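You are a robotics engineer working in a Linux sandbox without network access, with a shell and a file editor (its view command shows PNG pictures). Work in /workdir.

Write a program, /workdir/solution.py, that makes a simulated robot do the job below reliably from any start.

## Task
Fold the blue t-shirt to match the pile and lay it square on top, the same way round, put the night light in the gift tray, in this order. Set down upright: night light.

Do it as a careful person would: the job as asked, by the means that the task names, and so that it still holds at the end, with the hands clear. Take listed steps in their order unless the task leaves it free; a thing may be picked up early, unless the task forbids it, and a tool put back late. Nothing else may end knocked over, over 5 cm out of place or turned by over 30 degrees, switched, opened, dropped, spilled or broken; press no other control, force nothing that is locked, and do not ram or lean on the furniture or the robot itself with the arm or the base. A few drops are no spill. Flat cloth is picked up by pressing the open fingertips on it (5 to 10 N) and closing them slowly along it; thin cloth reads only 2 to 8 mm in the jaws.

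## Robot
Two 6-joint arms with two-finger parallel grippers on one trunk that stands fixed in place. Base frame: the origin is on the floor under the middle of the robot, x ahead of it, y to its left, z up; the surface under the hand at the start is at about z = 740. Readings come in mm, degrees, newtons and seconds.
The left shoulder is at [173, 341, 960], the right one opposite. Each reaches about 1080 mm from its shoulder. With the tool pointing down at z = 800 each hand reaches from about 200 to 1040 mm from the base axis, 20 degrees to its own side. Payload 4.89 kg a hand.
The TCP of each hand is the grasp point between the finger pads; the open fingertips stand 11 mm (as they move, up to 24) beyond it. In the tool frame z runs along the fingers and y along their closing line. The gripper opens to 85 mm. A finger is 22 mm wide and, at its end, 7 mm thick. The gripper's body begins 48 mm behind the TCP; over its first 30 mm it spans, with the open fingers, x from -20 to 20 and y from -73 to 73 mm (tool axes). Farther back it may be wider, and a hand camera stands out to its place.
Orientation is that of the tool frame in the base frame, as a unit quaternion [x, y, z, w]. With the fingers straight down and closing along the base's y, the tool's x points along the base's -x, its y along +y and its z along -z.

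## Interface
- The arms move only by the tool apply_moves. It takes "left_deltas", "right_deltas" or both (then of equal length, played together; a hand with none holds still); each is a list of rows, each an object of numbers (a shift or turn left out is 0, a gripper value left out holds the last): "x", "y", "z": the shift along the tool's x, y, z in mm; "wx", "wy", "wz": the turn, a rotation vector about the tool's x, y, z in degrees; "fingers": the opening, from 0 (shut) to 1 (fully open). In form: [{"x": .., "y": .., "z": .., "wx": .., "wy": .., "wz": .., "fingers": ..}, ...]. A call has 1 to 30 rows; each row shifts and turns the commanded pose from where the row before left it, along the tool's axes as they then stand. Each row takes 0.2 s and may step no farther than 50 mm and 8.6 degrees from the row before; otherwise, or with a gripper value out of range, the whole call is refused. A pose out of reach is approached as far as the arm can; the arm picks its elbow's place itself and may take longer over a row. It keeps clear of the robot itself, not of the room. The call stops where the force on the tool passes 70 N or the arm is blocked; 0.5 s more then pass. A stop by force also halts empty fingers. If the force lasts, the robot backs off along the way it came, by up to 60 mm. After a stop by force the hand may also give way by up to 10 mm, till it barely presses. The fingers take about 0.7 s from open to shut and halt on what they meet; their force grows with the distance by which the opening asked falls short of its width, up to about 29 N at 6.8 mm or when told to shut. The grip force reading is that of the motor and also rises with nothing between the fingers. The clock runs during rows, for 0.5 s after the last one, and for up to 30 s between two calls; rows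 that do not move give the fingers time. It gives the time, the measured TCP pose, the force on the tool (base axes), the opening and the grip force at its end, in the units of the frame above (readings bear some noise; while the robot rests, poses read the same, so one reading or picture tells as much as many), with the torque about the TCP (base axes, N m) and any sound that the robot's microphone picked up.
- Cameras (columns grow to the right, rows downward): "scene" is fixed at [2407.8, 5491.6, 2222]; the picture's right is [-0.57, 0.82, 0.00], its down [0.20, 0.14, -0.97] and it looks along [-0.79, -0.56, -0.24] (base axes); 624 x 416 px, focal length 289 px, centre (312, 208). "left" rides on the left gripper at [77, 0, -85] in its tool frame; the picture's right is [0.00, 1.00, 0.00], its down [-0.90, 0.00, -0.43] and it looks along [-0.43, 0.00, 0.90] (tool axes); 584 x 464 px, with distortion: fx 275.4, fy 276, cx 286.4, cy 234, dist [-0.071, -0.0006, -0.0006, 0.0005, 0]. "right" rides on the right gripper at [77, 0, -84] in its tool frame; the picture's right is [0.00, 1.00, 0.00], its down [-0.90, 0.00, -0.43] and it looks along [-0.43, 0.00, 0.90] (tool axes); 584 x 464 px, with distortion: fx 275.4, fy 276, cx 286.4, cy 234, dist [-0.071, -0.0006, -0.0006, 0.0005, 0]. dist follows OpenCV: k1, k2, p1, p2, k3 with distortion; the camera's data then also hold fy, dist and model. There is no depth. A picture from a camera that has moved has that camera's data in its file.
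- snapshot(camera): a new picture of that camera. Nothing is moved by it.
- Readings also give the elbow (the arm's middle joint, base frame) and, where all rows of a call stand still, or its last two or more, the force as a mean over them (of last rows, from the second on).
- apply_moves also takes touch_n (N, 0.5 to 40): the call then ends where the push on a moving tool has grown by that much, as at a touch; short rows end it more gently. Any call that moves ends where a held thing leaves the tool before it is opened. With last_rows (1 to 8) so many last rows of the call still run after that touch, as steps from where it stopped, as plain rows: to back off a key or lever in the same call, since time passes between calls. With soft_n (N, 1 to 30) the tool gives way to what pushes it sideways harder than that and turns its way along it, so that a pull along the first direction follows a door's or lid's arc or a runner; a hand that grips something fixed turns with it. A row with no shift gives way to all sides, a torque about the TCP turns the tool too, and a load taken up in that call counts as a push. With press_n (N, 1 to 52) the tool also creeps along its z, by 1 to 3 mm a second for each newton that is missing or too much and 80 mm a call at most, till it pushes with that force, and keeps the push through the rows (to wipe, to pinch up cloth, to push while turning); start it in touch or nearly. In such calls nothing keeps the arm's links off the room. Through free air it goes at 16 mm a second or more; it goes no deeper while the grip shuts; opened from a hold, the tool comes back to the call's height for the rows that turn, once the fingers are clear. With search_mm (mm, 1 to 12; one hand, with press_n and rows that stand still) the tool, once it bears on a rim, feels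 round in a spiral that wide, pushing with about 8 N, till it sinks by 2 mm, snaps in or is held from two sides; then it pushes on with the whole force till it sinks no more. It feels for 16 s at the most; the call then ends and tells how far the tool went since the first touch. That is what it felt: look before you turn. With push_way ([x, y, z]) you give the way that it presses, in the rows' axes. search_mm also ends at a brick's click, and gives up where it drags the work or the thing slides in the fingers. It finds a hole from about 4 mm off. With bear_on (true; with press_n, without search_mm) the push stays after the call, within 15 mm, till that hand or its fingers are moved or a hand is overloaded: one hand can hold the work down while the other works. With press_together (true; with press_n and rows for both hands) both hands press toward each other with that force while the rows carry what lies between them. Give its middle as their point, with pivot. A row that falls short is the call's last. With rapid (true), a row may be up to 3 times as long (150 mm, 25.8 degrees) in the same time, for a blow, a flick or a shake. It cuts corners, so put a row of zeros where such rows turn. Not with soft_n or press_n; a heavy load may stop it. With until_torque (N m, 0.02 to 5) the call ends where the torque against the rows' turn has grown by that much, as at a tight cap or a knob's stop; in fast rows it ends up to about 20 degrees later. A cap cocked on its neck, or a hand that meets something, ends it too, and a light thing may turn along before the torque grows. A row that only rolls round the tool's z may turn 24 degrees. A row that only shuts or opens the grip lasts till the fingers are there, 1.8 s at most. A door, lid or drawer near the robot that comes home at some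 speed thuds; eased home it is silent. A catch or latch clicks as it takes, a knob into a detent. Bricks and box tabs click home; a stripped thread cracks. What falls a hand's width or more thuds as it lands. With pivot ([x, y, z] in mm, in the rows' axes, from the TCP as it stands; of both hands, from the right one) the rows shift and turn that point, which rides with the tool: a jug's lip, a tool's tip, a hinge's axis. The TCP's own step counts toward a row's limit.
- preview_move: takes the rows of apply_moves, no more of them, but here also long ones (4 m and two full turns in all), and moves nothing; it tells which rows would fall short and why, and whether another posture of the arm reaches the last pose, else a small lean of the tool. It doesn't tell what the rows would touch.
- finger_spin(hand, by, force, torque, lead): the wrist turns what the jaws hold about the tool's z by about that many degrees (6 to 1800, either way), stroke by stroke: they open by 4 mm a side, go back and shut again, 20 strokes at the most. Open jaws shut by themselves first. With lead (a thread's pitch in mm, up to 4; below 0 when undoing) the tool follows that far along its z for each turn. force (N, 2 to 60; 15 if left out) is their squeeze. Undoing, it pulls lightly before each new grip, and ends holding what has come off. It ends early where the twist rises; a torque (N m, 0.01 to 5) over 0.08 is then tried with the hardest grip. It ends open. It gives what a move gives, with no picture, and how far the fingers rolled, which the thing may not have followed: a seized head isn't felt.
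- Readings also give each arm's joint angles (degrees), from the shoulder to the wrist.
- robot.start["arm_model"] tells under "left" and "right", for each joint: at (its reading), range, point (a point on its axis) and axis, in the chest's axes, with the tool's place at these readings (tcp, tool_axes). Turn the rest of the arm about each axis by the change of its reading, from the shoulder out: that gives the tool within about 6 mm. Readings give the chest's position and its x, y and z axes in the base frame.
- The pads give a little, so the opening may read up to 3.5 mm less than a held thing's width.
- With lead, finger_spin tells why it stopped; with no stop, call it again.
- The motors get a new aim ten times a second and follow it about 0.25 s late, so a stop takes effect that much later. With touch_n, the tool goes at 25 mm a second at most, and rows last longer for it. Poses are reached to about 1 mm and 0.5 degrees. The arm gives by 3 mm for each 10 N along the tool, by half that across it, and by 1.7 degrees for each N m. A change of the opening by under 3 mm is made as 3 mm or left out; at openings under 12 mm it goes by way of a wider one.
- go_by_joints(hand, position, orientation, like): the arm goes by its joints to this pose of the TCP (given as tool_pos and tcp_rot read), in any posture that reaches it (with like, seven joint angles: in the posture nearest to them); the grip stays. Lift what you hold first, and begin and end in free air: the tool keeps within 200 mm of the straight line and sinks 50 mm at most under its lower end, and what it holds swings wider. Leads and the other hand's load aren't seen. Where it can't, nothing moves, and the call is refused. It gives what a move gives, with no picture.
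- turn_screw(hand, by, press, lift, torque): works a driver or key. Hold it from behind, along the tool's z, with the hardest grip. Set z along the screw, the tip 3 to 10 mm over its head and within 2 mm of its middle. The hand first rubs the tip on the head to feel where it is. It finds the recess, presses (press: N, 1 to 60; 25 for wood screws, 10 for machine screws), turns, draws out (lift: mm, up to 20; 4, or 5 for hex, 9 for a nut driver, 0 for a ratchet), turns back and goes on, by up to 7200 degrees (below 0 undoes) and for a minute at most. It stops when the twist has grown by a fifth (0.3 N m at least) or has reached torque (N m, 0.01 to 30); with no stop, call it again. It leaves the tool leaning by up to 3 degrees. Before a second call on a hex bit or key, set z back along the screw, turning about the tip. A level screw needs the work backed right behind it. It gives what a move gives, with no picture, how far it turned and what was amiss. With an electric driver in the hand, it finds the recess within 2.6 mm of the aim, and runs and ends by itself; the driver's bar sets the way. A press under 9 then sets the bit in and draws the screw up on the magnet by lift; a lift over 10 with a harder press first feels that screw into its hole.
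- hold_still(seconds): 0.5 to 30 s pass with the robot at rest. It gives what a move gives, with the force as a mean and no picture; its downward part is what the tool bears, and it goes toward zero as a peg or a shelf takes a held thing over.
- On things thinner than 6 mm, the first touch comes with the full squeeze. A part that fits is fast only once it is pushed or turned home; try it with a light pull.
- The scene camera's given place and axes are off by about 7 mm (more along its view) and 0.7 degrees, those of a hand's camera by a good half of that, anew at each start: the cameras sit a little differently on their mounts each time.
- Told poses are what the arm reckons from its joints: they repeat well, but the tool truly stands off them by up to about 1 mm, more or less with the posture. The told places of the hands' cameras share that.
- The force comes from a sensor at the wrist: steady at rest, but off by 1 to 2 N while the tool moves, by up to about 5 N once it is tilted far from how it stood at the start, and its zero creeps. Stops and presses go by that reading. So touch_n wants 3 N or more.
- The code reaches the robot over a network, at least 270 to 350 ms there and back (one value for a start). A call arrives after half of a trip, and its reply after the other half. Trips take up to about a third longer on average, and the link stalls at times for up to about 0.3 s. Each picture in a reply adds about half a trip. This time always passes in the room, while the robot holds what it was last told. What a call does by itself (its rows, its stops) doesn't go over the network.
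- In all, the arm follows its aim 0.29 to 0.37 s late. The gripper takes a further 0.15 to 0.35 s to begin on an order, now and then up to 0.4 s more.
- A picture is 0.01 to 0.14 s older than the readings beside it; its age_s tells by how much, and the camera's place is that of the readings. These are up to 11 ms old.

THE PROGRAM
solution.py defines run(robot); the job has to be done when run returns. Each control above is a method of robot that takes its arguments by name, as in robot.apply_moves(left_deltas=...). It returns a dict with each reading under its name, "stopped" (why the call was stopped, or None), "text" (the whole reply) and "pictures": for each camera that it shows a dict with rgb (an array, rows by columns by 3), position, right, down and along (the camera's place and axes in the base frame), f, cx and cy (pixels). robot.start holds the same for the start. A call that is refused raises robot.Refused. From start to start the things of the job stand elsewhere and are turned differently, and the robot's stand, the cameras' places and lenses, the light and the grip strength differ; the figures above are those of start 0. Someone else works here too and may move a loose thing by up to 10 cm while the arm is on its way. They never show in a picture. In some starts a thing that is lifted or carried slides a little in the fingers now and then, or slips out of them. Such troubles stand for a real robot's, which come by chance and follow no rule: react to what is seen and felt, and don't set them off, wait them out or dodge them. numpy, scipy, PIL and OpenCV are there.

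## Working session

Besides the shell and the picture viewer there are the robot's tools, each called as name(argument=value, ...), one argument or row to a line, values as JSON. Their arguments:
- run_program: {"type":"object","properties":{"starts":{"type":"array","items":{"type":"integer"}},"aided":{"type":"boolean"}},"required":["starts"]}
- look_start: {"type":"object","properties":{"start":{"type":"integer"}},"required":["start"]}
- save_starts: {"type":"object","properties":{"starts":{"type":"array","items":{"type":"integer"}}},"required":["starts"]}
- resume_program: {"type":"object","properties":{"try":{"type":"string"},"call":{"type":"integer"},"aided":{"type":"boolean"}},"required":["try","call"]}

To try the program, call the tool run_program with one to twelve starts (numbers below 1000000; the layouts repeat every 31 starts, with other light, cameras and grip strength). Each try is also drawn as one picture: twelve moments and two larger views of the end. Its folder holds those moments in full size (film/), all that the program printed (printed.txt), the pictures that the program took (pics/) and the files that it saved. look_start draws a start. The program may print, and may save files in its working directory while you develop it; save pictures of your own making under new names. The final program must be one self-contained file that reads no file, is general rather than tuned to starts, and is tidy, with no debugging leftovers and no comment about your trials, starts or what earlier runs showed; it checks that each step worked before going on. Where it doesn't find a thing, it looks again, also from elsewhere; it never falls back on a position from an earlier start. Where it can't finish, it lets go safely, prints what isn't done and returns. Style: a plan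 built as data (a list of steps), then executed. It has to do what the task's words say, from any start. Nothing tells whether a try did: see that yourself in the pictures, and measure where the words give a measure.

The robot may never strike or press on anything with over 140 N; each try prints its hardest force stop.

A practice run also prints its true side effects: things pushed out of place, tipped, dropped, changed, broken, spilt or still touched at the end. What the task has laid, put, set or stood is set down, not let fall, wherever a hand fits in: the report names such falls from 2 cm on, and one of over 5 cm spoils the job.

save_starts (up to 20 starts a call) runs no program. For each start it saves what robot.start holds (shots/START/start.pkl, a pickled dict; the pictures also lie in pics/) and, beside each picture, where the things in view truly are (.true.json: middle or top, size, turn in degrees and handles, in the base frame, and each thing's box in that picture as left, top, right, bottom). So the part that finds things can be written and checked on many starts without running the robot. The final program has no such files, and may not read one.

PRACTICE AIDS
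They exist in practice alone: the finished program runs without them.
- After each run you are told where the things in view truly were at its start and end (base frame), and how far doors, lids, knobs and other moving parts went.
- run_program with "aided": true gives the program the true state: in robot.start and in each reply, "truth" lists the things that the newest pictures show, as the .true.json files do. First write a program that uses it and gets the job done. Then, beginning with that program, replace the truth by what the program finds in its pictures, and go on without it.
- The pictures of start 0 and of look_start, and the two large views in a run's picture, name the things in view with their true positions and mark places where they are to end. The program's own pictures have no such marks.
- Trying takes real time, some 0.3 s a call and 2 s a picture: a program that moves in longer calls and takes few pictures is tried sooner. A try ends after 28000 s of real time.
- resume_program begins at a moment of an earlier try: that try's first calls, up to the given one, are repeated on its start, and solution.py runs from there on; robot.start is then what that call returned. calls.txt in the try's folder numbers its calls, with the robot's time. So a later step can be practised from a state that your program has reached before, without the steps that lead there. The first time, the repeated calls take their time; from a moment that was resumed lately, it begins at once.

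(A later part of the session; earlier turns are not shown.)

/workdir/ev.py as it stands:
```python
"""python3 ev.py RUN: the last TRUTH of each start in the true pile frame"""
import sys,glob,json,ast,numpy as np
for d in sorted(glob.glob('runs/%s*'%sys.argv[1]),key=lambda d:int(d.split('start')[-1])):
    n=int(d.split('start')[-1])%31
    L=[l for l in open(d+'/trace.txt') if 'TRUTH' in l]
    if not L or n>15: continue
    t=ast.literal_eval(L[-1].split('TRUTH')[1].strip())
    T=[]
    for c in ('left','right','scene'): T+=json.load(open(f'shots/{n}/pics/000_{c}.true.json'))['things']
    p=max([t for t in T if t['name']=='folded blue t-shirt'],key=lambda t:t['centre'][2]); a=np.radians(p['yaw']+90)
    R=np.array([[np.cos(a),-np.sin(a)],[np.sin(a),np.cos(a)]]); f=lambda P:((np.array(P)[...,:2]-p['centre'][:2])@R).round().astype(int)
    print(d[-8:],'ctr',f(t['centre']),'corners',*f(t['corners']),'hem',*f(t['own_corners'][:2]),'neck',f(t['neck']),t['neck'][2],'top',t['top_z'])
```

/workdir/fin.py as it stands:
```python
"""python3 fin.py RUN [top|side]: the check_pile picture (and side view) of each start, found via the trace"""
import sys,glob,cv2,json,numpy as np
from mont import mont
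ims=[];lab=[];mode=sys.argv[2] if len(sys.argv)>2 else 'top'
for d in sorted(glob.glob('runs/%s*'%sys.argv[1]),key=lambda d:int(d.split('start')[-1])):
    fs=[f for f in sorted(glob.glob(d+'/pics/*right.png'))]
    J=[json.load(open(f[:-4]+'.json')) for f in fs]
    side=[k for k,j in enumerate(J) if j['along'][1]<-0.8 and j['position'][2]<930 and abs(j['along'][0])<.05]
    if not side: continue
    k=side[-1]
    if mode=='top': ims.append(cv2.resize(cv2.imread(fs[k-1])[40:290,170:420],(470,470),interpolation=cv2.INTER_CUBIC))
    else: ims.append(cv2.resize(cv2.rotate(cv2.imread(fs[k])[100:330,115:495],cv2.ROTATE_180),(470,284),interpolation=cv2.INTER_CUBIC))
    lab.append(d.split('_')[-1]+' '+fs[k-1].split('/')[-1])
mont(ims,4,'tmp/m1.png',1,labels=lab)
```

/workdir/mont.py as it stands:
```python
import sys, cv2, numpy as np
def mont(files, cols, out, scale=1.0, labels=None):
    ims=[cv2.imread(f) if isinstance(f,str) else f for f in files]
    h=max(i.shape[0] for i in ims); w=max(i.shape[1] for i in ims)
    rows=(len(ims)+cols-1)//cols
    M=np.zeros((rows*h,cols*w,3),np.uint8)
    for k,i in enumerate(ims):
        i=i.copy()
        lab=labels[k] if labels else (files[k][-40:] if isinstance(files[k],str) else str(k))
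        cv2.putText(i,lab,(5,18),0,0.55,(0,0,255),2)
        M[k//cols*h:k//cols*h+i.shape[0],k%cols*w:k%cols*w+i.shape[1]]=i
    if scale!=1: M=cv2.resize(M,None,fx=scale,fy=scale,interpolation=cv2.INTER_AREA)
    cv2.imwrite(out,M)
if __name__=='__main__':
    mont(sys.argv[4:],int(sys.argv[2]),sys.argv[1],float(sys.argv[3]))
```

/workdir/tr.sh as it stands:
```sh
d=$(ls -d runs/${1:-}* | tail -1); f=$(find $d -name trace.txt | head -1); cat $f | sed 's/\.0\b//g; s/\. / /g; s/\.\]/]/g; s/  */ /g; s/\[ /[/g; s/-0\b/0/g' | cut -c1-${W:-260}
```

```bash
cd /workdir; W=190 bash tr.sh 028_start38/ | sed -n '/== fold the right/,$p' | head -42; echo; W=190 bash tr.sh 028_start41/ | sed -n '/== fold the right/,$p' | head -30
```

```text
 == fold the right side in
 82.3 r 75 look<find | L [634 94 1242] F[0 0 0] w85.1 g0 
 ([418.1, 24.4, 740 ]), heading=3.4)
 86.2 r 78 park<pinch | L [479 429 1019] F[0 0 0] w85.1 g0 
 90.1 r 81 pinch<fold_side | R [808 -218 850] F[0 0 0] w34 g0 | L [452 -150 847] F[0 0 0] w33.6 g0 
 edge errors [4, 0]
 92.8 r 87 pinch<fold_side | R [809 -217 750] F[-1 -1 0] w34 g0 | L [449 -151 751] F[0 1 0] w33.6 g0 
 95.8 r 100 pinch<fold_side | L [449 -151 742] F[-1 1 7] w34 g1 | R [809 -217 742] F[-2 -1 7] w34 g1 {'press_n': 7} 
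 98.7 r 148 pinch<fold_side | R [809 -202 744] F[-1 -2 8] w4.4 g3 | L [448 -136 743] F[0 0 6] w0 g24 {'press_n': 7} 
 101.1 r 208 set_jaws<let_go | L [448 -136 742] F[0 0 0] w60.7 g0 | R [809 -202 743] F[0 0 0] w60.5 g0 
 102.8 r 255 rise<let_go | L [448 -135 890] F[0 0 0] w60.7 g0 | R [808 -201 888] F[-1 0 0] w60.5 g0 
 106.4 r 282 park<let_go | L [480 430 1020] F[1 -1 0] w85.1 g0 | R [480 -430 1020] F[0 0 -1] w85.1 g0 
 == fold the right side in
 109.3 r 285 look<find | L [632 92 1240] F[0 1 0] w85.1 g0 
 ([417.9, 33.8, 740 ]), heading=0.6)
 113 r 289 park<pinch | L [480 430 1020] F[1 0 0] w85.1 g0 
 116.9 r 293 pinch<fold_side | R [797 -227 851] F[-1 -1 0] w34.5 g0 | L [441 -143 847] F[0 0 0] w34 g0 
 edge errors [-30, -2]
 119.7 r 296 set_jaws<let_go | L [441 -143 848] F[0 1 0] w60 g0 | R [796 -227 852] F[0 -1 0] w60.5 g0 
 120.8 r 297 rise<let_go | L [441 -142 890] F[0 0 0] w60 g0 | R [796 -227 890] F[-1 0 0] w60.5 g0 
 124.6 r 301 park<let_go | L [482 429 1021] F[1 0 0] w85.1 g0 | R [480 -430 1019] F[0 0 0] w85.1 g0 
 == fold the right side in
 128.4 r 303 look<find | L [635 93 1240] F[1 0 0] w85.1 g0 
 ([417.2, 34.1, 740 ]), heading=0.5)
 132.9 r 309 park<pinch | L [481 428 1019] F[0 0 0] w85.1 g0 
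 136.8 r 312 pinch<fold_side | R [795 -228 851] F[-1 0 0] w34.5 g0 | L [438 -142 850] F[0 0 0] w34.5 g0 
 edge errors [-30, -2]
 139.7 r 316 set_jaws<let_go | L [439 -142 850] F[1 1 0] w60.5 g0 | R [795 -227 851] F[0 0 0] w60.5 g0 
 140.8 r 317 rise<let_go | L [439 -142 890] F[0 0 0] w60.5 g0 | R [795 -227 890] F[0 0 -1] w60.5 g0 
 144.6 r 320 park<let_go | L [482 430 1020] F[0 0 0] w85.1 g0 | R [479 -430 1019] F[0 0 0] w85.1 g0 
 == fold the right side in
 148.3 r 324 look<find | L [634 92 1240] F[1 1 -1] w85.1 g0 
 ([417.2, 34.1, 740 ]), heading=0.5)
 152.9 r 328 park<pinch | L [481 429 1020] F[0 1 0] w85.1 g0 
 156.8 r 332 pinch<fold_side | R [795 -227 851] F[0 0 0] w34.5 g0 | L [442 -143 848] F[0 1 0] w34.5 g0 
 edge errors [-29, -2]
 159.6 r 336 set_jaws<let_go | L [442 -142 848] F[0 1 0] w60.5 g0 | R [795 -227 851] F[-1 0 0] w60.5 g0 
 161.6 r 338 rise<let_go | L [442 -142 890] F[0 0 0] w60.5 g0 | R [795 -227 890] F[0 0 -1] w60.5 g0 
 165.4 r 342 park<let_go | L [478 430 1021] F[0 0 0] w85.1 g0 | R [480 -430 1021] F[0 0 0] w85.1 g0 

 == fold the right side in
 56.3 r 52 park<look | L [480 429 1019] F[0 0 0] w85.2 g0 
 60.3 r 55 look<find | R [667 -133 1241] F[0 0 0] w85.2 g0 
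 ([469.3, -84.2, 740 ]), heading=2)
 64.9 r 59 park<pinch | R [481 -428 1018] F[0 0 0] w85.2 g0 
 69.2 r 63 pinch<fold_side | R [850 -338 851] F[0 0 0] w34 g0 | L [497 -260 850] F[0 1 0] w34 g0 
 edge errors [1, 1]
 72.9 r 70 pinch<fold_side | R [850 -336 750] F[0 0 0] w34 g0 | L [497 -262 750] F[-1 0 0] w34 g0 
 75.8 r 87 pinch<fold_side | L [496 -262 742] F[-1 0 7] w34.4 g1 | R [850 -336 742] F[0 0 6] w34.4 g1 {'press_n': 7} 
 78.2 r 108 pinch<fold_side | R [850 -322 743] F[0 -2 7] w3.6 g7 | L [496 -248 743] F[0 -1 7] w0 g20 {'press_n': 7} 
 80.9 r 126 set_jaws<let_go | L [495 -248 744] F[0 0 0] w60.4 g0 | R [850 -322 743] F[0 0 0] w60.8 g0 
 82.7 r 134 rise<let_go | L [496 -247 888] F[0 0 0] w60.4 g0 | R [849 -321 888] F[-1 0 0] w60.8 g0 
 87 r 137 park<let_go | L [479 430 1022] F[0 0 0] w85.2 g0 | R [479 -431 1018] F[0 0 0] w85.2 g0 
 == fold the right side in
 90 r 139 look<find | R [667 -132 1241] F[0 0 0] w85.2 g0 
 ([469.7, -84 , 740 ]), heading=1.6)
 93.8 r 141 park<pinch | R [482 -431 1019] F[0 0 1] w85.2 g0 
 98.2 r 145 pinch<fold_side | R [848 -341 849] F[-1 0 0] w33.6 g0 | L [493 -260 850] F[0 0 1] w33.6 g0 
 edge errors [-11, 0]
 100.8 r 149 pinch<fold_side | R [848 -338 751] F[0 0 1] w33.6 g0 | L [495 -260 749] F[0 0 0] w33.6 g0 
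 103.8 r 165 pinch<fold_side | L [495 -260 743] F[-1 1 7] w34 g0 | R [849 -339 742] F[-1 0 7] w34 g1 {'press_n': 7} 
 106.2 r 185 pinch<fold_side | R [849 -324 743] F[0 -2 7] w2.4 g25 | L [495 -246 743] F[-1 -2 8] w2.4 g25 {'press_n': 7} 
 109.6 r 212 swing<fold_side | R [839 -48 760] F[0 0 1] w2.4 g25 | L [492 -135 753] F[0 1 0] w2.4 g25 
 111.3 r 225 set_jaws<release | L [492 -135 753] F[0 1 0] w21.2 g0 | R [839 -48 759] F[0 0 1] w21.6 g0 
 112.5 r 233 shift<release | L [491 -118 761] F[-1 0 0] w21.2 g0 | R [838 -30 767] F[-1 0 1] w21.2 g0 
 114.1 r 236 shift<release | L [491 -117 860] F[0 0 0] w21.2 g0 | R [839 -30 867] F[0 0 0] w21.6 g0 
 117.9 r 239 park<release | L [479 429 1020] F[0 0 0] w85.2 g0 | R [478 -428 1019] F[0 0 0] w85.2 g0 
 121.1 r 241 look<find | R [666 -132 1239] F[0 0 0] w85.2 g0 
 side at [-116, -116, -113, -108, -105]
 TRUTH {'centre': [726, -49, 744], 'corners': [[948, -168, 744], [845, 199, 742], [462, 92, 742], [473, -197, 749]], 'top_z': 759, 'own_corners': [[480, -133, 751], [462, 92, 742], [845, 199
```

```bash
cd /workdir; W=170 bash tr.sh 028_start32/ | sed -n '/== lay the/,/== bring/p' | tail -52
```

```text
 pile Box(([637.8, -540.4, 774 ]), heading=-1.1), length=240.3, width=216.5, outline=None)
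 208.1 r 664 look<find | R [770 -69 1018] F[-1 0 0] w85.1 g0 
 folded shirt ([738.6, -56.3, 754 ]), heading=176.6) 242 x 212 fill 0.92
 TRUTH {'centre': [750, -58, 751], 'corners': [[858, 37, 745], [631, 48, 758], [625, -158, 755], [853, -164, 755]], 'top_z': 775, 'own_corners': [[624, -7, 744], [625, -9
 212.4 r 670 park<pinch | R [481 -430 1019] F[-1 0 0] w85.1 g0 
 218.1 r 675 pinch<lay_on_pile | L [669 41 850] F[0 0 0] w50.2 g0 | R [657 -141 848] F[-1 0 0] w50.5 g0 
 edge errors [-4, 4]
 220.9 r 683 pinch<lay_on_pile | L [671 41 750] F[1 0 0] w50.2 g0 | R [658 -140 750] F[0 0 1] w50.5 g0 
 223.9 r 717 pinch<lay_on_pile | L [671 40 742] F[0 1 7] w50.5 g1 | R [659 -139 741] F[-2 -2 9] w50.9 g2 {'press_n': 8} 
 227.4 r 777 pinch<lay_on_pile | L [678 18 746] F[1 2 6] w6.8 g16 | R [665 -118 746] F[-1 -3 6] w8 g11 {'press_n': 8} 
 229.5 r 814 lay_on_pile<<module> | L [691 19 799] F[1 1 0] w6.5 g16 | R [679 -121 799] F[-1 -1 0] w7.2 g9 
 raised hem [-48 34 -12] [-42 -40 -6] sleeves [44 48 -35] [52 -42 -38] neck [-52 -4 -34]
 233.7 r 890 lay_on_pile<<module> | L [797 12 1013] F[1 0 0] w6.5 g16 | R [783 -133 1014] F[-1 -1 0] w7.2 g10 
 236.2 r 916 shift<draw_taut | L [798 18 1013] F[1 -1 0] w6.5 g16 | R [783 -139 1014] F[-1 1 0] w7.2 g9 {'touch_n': 3} stopped in row 8 (right hand): the force on the too
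 taut 145 158
 taut hem [4 24 31] [-15 -30 18] sleeves [19 21 -99] [0 -51 -77] neck [-57 -7 3]
 241.7 r 971 lay_on_pile<<module> | L [508 -457 1014] F[1 0 0] w6.5 g15 | R [504 -612 1013] F[-1 0 0] w7.2 g10 
 pile again [0.4 0.9] width 220
 over hem [4 22 31] [-13 -29 18] sleeves [19 21 -101] [-2 -49 -79] neck [-57 -7 1]
 left short 0 inward -87 lean 60
 left short 0 inward -54 lean 62
 248.7 r1051 lay_on_pile<<module> | L [702 -460 809] F[3 -1 -1] w6.1 g14 | R [699 -614 808] F[-2 3 1] w7.6 g10 
 250.8 r1076 shift<draw_taut | L [702 -456 810] F[2 -3 -2] w6.1 g15 | R [699 -618 808] F[-2 4 1] w7.6 g10 {'touch_n': 3} stopped in row 6 (left hand): the force on the to
 taut 155 162
 left short 2 inward -54 lean 61
 252.2 r1091 lay_on_pile<<module> | L [704 -457 793] F[3 -2 -1] w6.1 g15 | R [703 -617 795] F[-1 4 1] w7.6 g11 
 254.2 r1112 set_jaws<release | L [704 -457 793] F[4 1 0] w17.9 g0 | R [703 -619 795] F[-1 0 1] w17.5 g0 
 255.5 r1123 shift<release | L [704 -422 794] F[2 0 0] w17.5 g0 | R [701 -654 794] F[-1 -1 1] w17.5 g0 
 257.2 r1136 shift<release | L [705 -422 893] F[3 3 -2] w17.9 g0 | R [702 -654 895] F[-2 -1 0] w17.5 g0 
 262.9 r1140 park<release | L [480 431 1017] F[0 0 0] w85.1 g0 | R [480 -430 1021] F[-1 0 0] w85.1 g0 
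 == smooth the shirt
 left short 60 inward -57 lean 61
 265.6 r1146 smooth<<module> | R [573 -577 798] F[-1 0 1] w70.3 g0 
 268.8 r1172 smooth<<module> | R [573 -577 784] F[-1 0 3] w70.7 g1 {'touch_n': 5} stopped in row 11 (right hand): the force on the tool changed by as much as was asked; t
 270.3 r1185 rise<smooth | R [572 -576 843] F[0 0 0] w70.3 g0 
 272.1 r1191 smooth<<module> | R [573 -501 799] F[-1 0 0] w70.3 g0 
 275.2 r1221 smooth<<module> | R [574 -501 785] F[-1 1 3] w70.7 g0 {'touch_n': 5} stopped in row 11 (right hand): the force on the tool changed by as much as was asked; t
 276.6 r1232 rise<smooth | R [574 -502 844] F[0 0 0] w70.3 g0 
 279 r1236 smooth<<module> | R [717 -479 797] F[-1 0 0] w14.4 g0 
 281.3 r1253 smooth<<module> | R [717 -479 790] F[-1 0 3] w14.4 g0 {'touch_n': 5} stopped in row 7 (right hand): the force on the tool changed by as much as was asked; th
 282.8 r1263 rise<smooth | R [717 -479 843] F[-1 0 0] w14.4 g0 
 284.9 r1267 smooth<<module> | R [714 -604 798] F[-1 0 1] w14.4 g0 
 287.3 r1286 smooth<<module> | R [714 -604 790] F[-2 0 3] w14.4 g0 {'touch_n': 5} stopped in row 8 (right hand): the force on the tool changed by as much as was asked; th
 288.8 r1294 rise<smooth | R [714 -604 844] F[0 1 0] w14.4 g0 
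 290 r1295 rise<look | R [714 -604 870] F[0 0 0] w14.4 g0 
 292.1 r1296 look<find | R [695 -541 1049] F[-2 1 0] w85.1 g0 
 on pile [-115.7 -88.5] [125.6 143.4] of 120 108
 TRUTH {'centre': [635, -520, 793], 'corners': [[763, -604, 793], [740, -397, 785], [530, -420, 801], [539, -622, 794]], 'top_z': 817, 'own_corners': [[766, -452, 794], [
 ring 0 0
 297.4 r1300 side_views<_chk | R [637 -390 841] F[-1 2 0] w85.1 g0 
 299.6 r1303 rise<side_views | R [637 -390 950] F[-2 2 -1] w85.1 g0 
 == bring the night light within reach
```

```bash
cd /workdir; grep -l "pinched no" runs/*/printed.txt; for d in runs/026* runs/028*; do echo $d $(grep -E "pinch<fold.*press_n" $d/trace.txt | awk 'NR%2==0' | grep -oE "w[0-9.]+ g[0-9]+" | tr '\n' '|') $(grep "edge err" $d/trace.txt | sed 's/edge errors//; s/\.0//g' | tr -d ' \n'); done; ls runs/028_start38/pics | grep png | tail -14 | tr '\n' ' '
```

```text
runs/028_start38/printed.txt
runs/028_start41/printed.txt
runs/026_start0 w4.1 g6|w3.5 g29|w3.2 g4|w1.9 g29|w4.3 g3|w3.2 g29| [4,0][2,0][-5,-1][-1,1]
runs/026_start1 w3.7 g10|w1.9 g43|w4.1 g7|w4.4 g10|w4.4 g9|w4.1 g15| [3,1][4,1][-3,-1][-2,1]
runs/026_start10 w4.0 g6|w2.8 g4|w4.0 g5|w4.0 g10|w4.0 g5|w4.4 g5| [4,4][4,2][-3,-2][-3,0]
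runs/026_start11 w2.4 g32|w4.3 g8|w3.6 g12|w2.4 g32|w4.1 g4|w2.9 g7| [3,3][3,1][-3,-3][-2,0]
runs/026_start12
runs/026_start13 w4.4 g4|w3.2 g5|w3.2 g6|w4.0 g21|w3.6 g20|w4.4 g8| [1,1][0,3][-1,0][-3,2]
runs/026_start14 w2.9 g28|w3.6 g27|w3.1 g28|w2.9 g7|w3.1 g28|w3.6 g28| [3,1][5,3][-1,1][-5,0]
runs/026_start2 w3.6 g2|w3.6 g26|w4.4 g3|w4.4 g5|w4.4 g3|w6.0 g4| [2,0][2,2][-4,-2][1,-2]
runs/026_start4 w4.1 g2|w5.1 g3|w3.2 g22|w2.7 g21|w5.1 g5|w5.9 g3| [1,0][3,2][-6,-3][-1,-1]
runs/026_start5 w4.1 g8|w3.2 g13|w3.6 g11|w2.8 g12|w3.6 g13|w4.8 g8| [6,3][5,1][-1,-1][-4,3]
runs/026_start6 w4.3 g4|w4.8 g4|w3.1 g22|w4.0 g2|w5.2 g3|w4.8 g2| [5,2][6,1][-3,-1][-4,1]
runs/026_start9 w3.0 g40|w2.3 g6|w2.7 g41|w4.2 g10|w3.0 g11|w3.4 g8| [6,1][7,3][-4,-2][-4,-1]
runs/028_start12 w3.4 g8|w3.4 g25|w4.2 g4|w2.7 g7|w6.1 g3|w4.9 g4| [7,2][5,0][-1,-1][-5,2]
runs/028_start31 w2.9 g4|w3.6 g27|w4.4 g4|w2.9 g27|w3.6 g11|w4.0 g11| [1,0][5,4][-1,-1][6,-5]
runs/028_start32 w3.0 g23|w3.4 g23|w3.0 g23|w2.3 g23|w4.6 g6|w3.4 g22| [2,4][-1,2][-1,-1][-4,4]
runs/028_start34 w3.2 g33|w4.5 g10|w3.2 g33|w4.5 g6|w3.2 g33|w6.4 g5| [4,0][4,2][-3,-2][-4,3]
runs/028_start36 w3.2 g23|w3.6 g6|w3.2 g23|w3.6 g4|w5.2 g5|w5.2 g4| [2,3][2,2][-1,-1][-2,4]
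runs/028_start38 w4.4 g3|w0.0 g24| [4,0][-30,-2][-30,-2][-29,-2]
runs/028_start39 w4.0 g6|w4.0 g10|w4.0 g5|w3.2 g8|w4.0 g10|w4.5 g6| [5,1][6,2][-1,-1][2,2]
runs/028_start41 w3.6 g7|w0.0 g20|w2.4 g25|w2.4 g25|w2.8 g2|w3.6 g25|w4.0 g8|w5.6 g3| [1,1][-11,0][2,1][-4,-2][0,-1]
runs/028_start43 w2.4 g2|w4.3 g7|w3.1 g21|w2.4 g21|w4.3 g5|w4.3 g7| [4,1][2,-1][-2,-2][-2,4]
runs/028_start44 w3.2 g12|w3.6 g12|w2.9 g42|w4.0 g13|w4.3 g8|w3.2 g42| [4,-1][4,1][-3,-1][-5,1]
runs/028_start45 w3.1 g25|w4.3 g6|w4.1 g6|w3.1 g10|w4.3 g5|w4.8 g7| [5,0][6,0][-3,-2][-1,1]
runs/028_start46 w4.0 g6|w3.6 g31|w2.4 g31|w1.9 g31|w4.8 g5|w4.3 g7| [9,-1][6,-2][-4,-3][-8,5]
038_left.png 051_left.png 053_left.png 057_right.png 058_left.png 069_left.png 073_right.png 074_left.png 081_left.png 085_right.png 086_left.png 092_left.png 096_right.png 097_left.png 
```

```bash
cd /workdir; P=runs/028_start38/pics; python3 mont.py tmp/m1.png 3 0.8 $P/053_left.png $P/058_left.png $P/057_right.png $P/069_left.png $P/074_left.png $P/073_right.png; sed -n '/pinch/p' runs/028_start38/calls.txt | head -3; sed -n 58,66p runs/028_start38/calls.txt | cut -c1-400
```

```text
58 119.7 s apply_moves
59 120.8 s apply_moves
60 124.6 s apply_moves
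61 128.4 s apply_moves
62 128.7 s snapshot
63 132.9 s apply_moves
64 136.8 s apply_moves
65 137.2 s snapshot
66 137.7 s snapshot
```

View /workdir/tmp/m1.png

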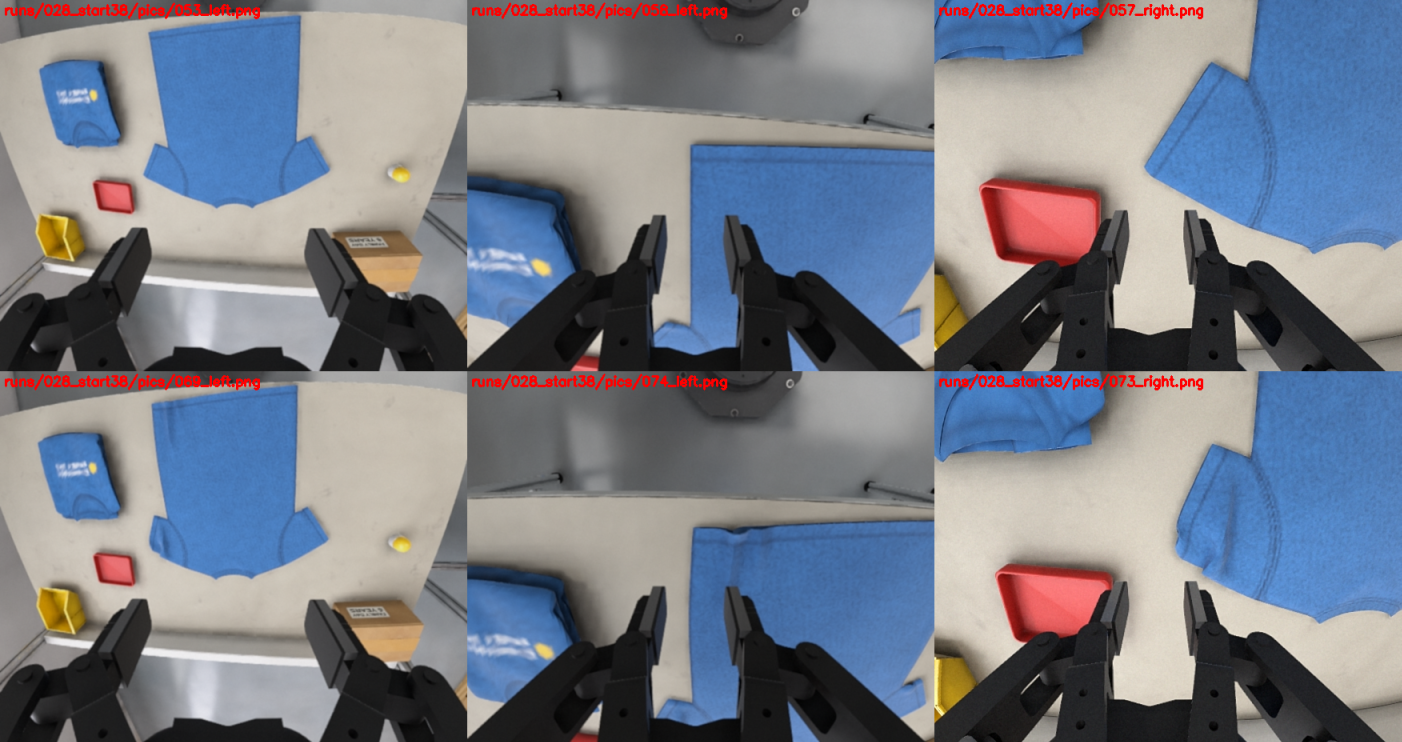

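```bash
cd /workdir; python3 fin.py 028; python3 ev.py 028; for d in runs/028*; do echo $d $(grep -E "on pile|pile again|inside" $d/trace.txt | tr -s ' ' | tr '\n' ';'); done
```

```text
_start12 ctr [-11   0] corners [ 112 -104] [ 96 108] [-104  105] [-104  -99] hem [112  46] [108 -39] neck [96 -2] 795 top 821
_start31 ctr [-14  11] corners [113 108] [-115  116] [-116  -88] [107 -94] hem [115  45] [104 -28] neck [94  8] 787 top 812
_start32 ctr [-7 19] corners [124 -61] [ 94 145] [-115  115] [-99 -87] hem [122  91] [108   2] neck [105  33] 792 top 817
_start34 ctr [-10   4] corners [114 108] [-110  103] [-109  -96] [120 -89] hem [115  46] [112 -24] neck [102  11] 788 top 816
_start36 ctr [-13  -4] corners [ 106 -111] [105  92] [-117  102] [-105 -100] hem [99 31] [109 -49] neck [102 -11] 789 top 815
_start39 ctr [-14  -2] corners [111  96] [-112  106] [-118  -99] [ 110 -105] hem [111  35] [ 99 -42] neck [100  -4] 787 top 811
_start41 ctr [-12  -4] corners [ 111 -113] [121  88] [-104  104] [-112 -106] hem [108  32] [115 -51] neck [89  3] 790 top 818
_start43 ctr [-17  -1] corners [108 -96] [91 99] [-112  104] [-114  -99] hem [111  60] [103 -41] neck [86 -5] 800 top 820
_start44 ctr [-6 -6] corners [115  94] [-100  102] [-103 -100] [ 115 -111] hem [123  40] [110 -48] neck [103  -3] 787 top 816
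_start45 ctr [-10  -1] corners [ 110 -110] [114  95] [-108  107] [-112  -94] hem [118  29] [111 -48] neck [101  -5] 787 top 815
_start46 ctr [-11 -10] corners [ 119 -101] [111 110] [-112   88] [-111 -111] hem [121  54] [110 -39] neck [99 -4] 788 top 814
runs/028_start12 pile again [-2.5 0. ] width 219; on pile [-111.8 -111. ] [114.8 109.5] of 119 108; inside -54 dome height 37;
runs/028_start31 pile again [0.4 0.3] width 219; on pile [-118.3 -99.5] [121.1 121.3] of 120 108; inside -51 dome height 37;
runs/028_start32 pile again [0.4 0.9] width 220; on pile [-115.7 -88.5] [125.6 143.4] of 120 108; inside -53 dome height 37;
runs/028_start34 pile again [-1.3 2.4] width 214; on pile [-110.9 -103.8] [124.2 116.9] of 120 108; inside -54 dome height 37;
runs/028_start36 pile again [0.7 0.2] width 220; on pile [-117.8 -112.5] [119.1 108.2] of 120 108; inside -54 dome height 38;
runs/028_start38
runs/028_start39 pile again [0.3 0.7] width 219; on pile [-118.8 -111.6] [118.8 110.3] of 120 108; inside -53 dome height 38;
runs/028_start41 pile again [-0.5 0.5] width 220; on pile [-116.1 -114.6] [123.5 112.3] of 120 109; inside -53 dome height 38;
runs/028_start43 pile again [-1. 0.] width 220; on pile [-120. -108.8] [111. 113.2] of 120 109; inside -52 dome height 37;
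runs/028_start44 pile again [-2.6 -0.7] width 219; on pile [-111.3 -112.5] [124.5 107.7] of 120 108; inside -53 dome height 38;
runs/028_start45 pile again [-0.8 0.2] width 221; on pile [-113.5 -111. ] [123.1 111.6] of 120 109; inside -52 dome height 36;
runs/028_start46 pile again [-2.5 0.8] width 222; on pile [-116.2 -120.8] [123.8 110.2] of 121 109; inside -53 dome height 36;
```

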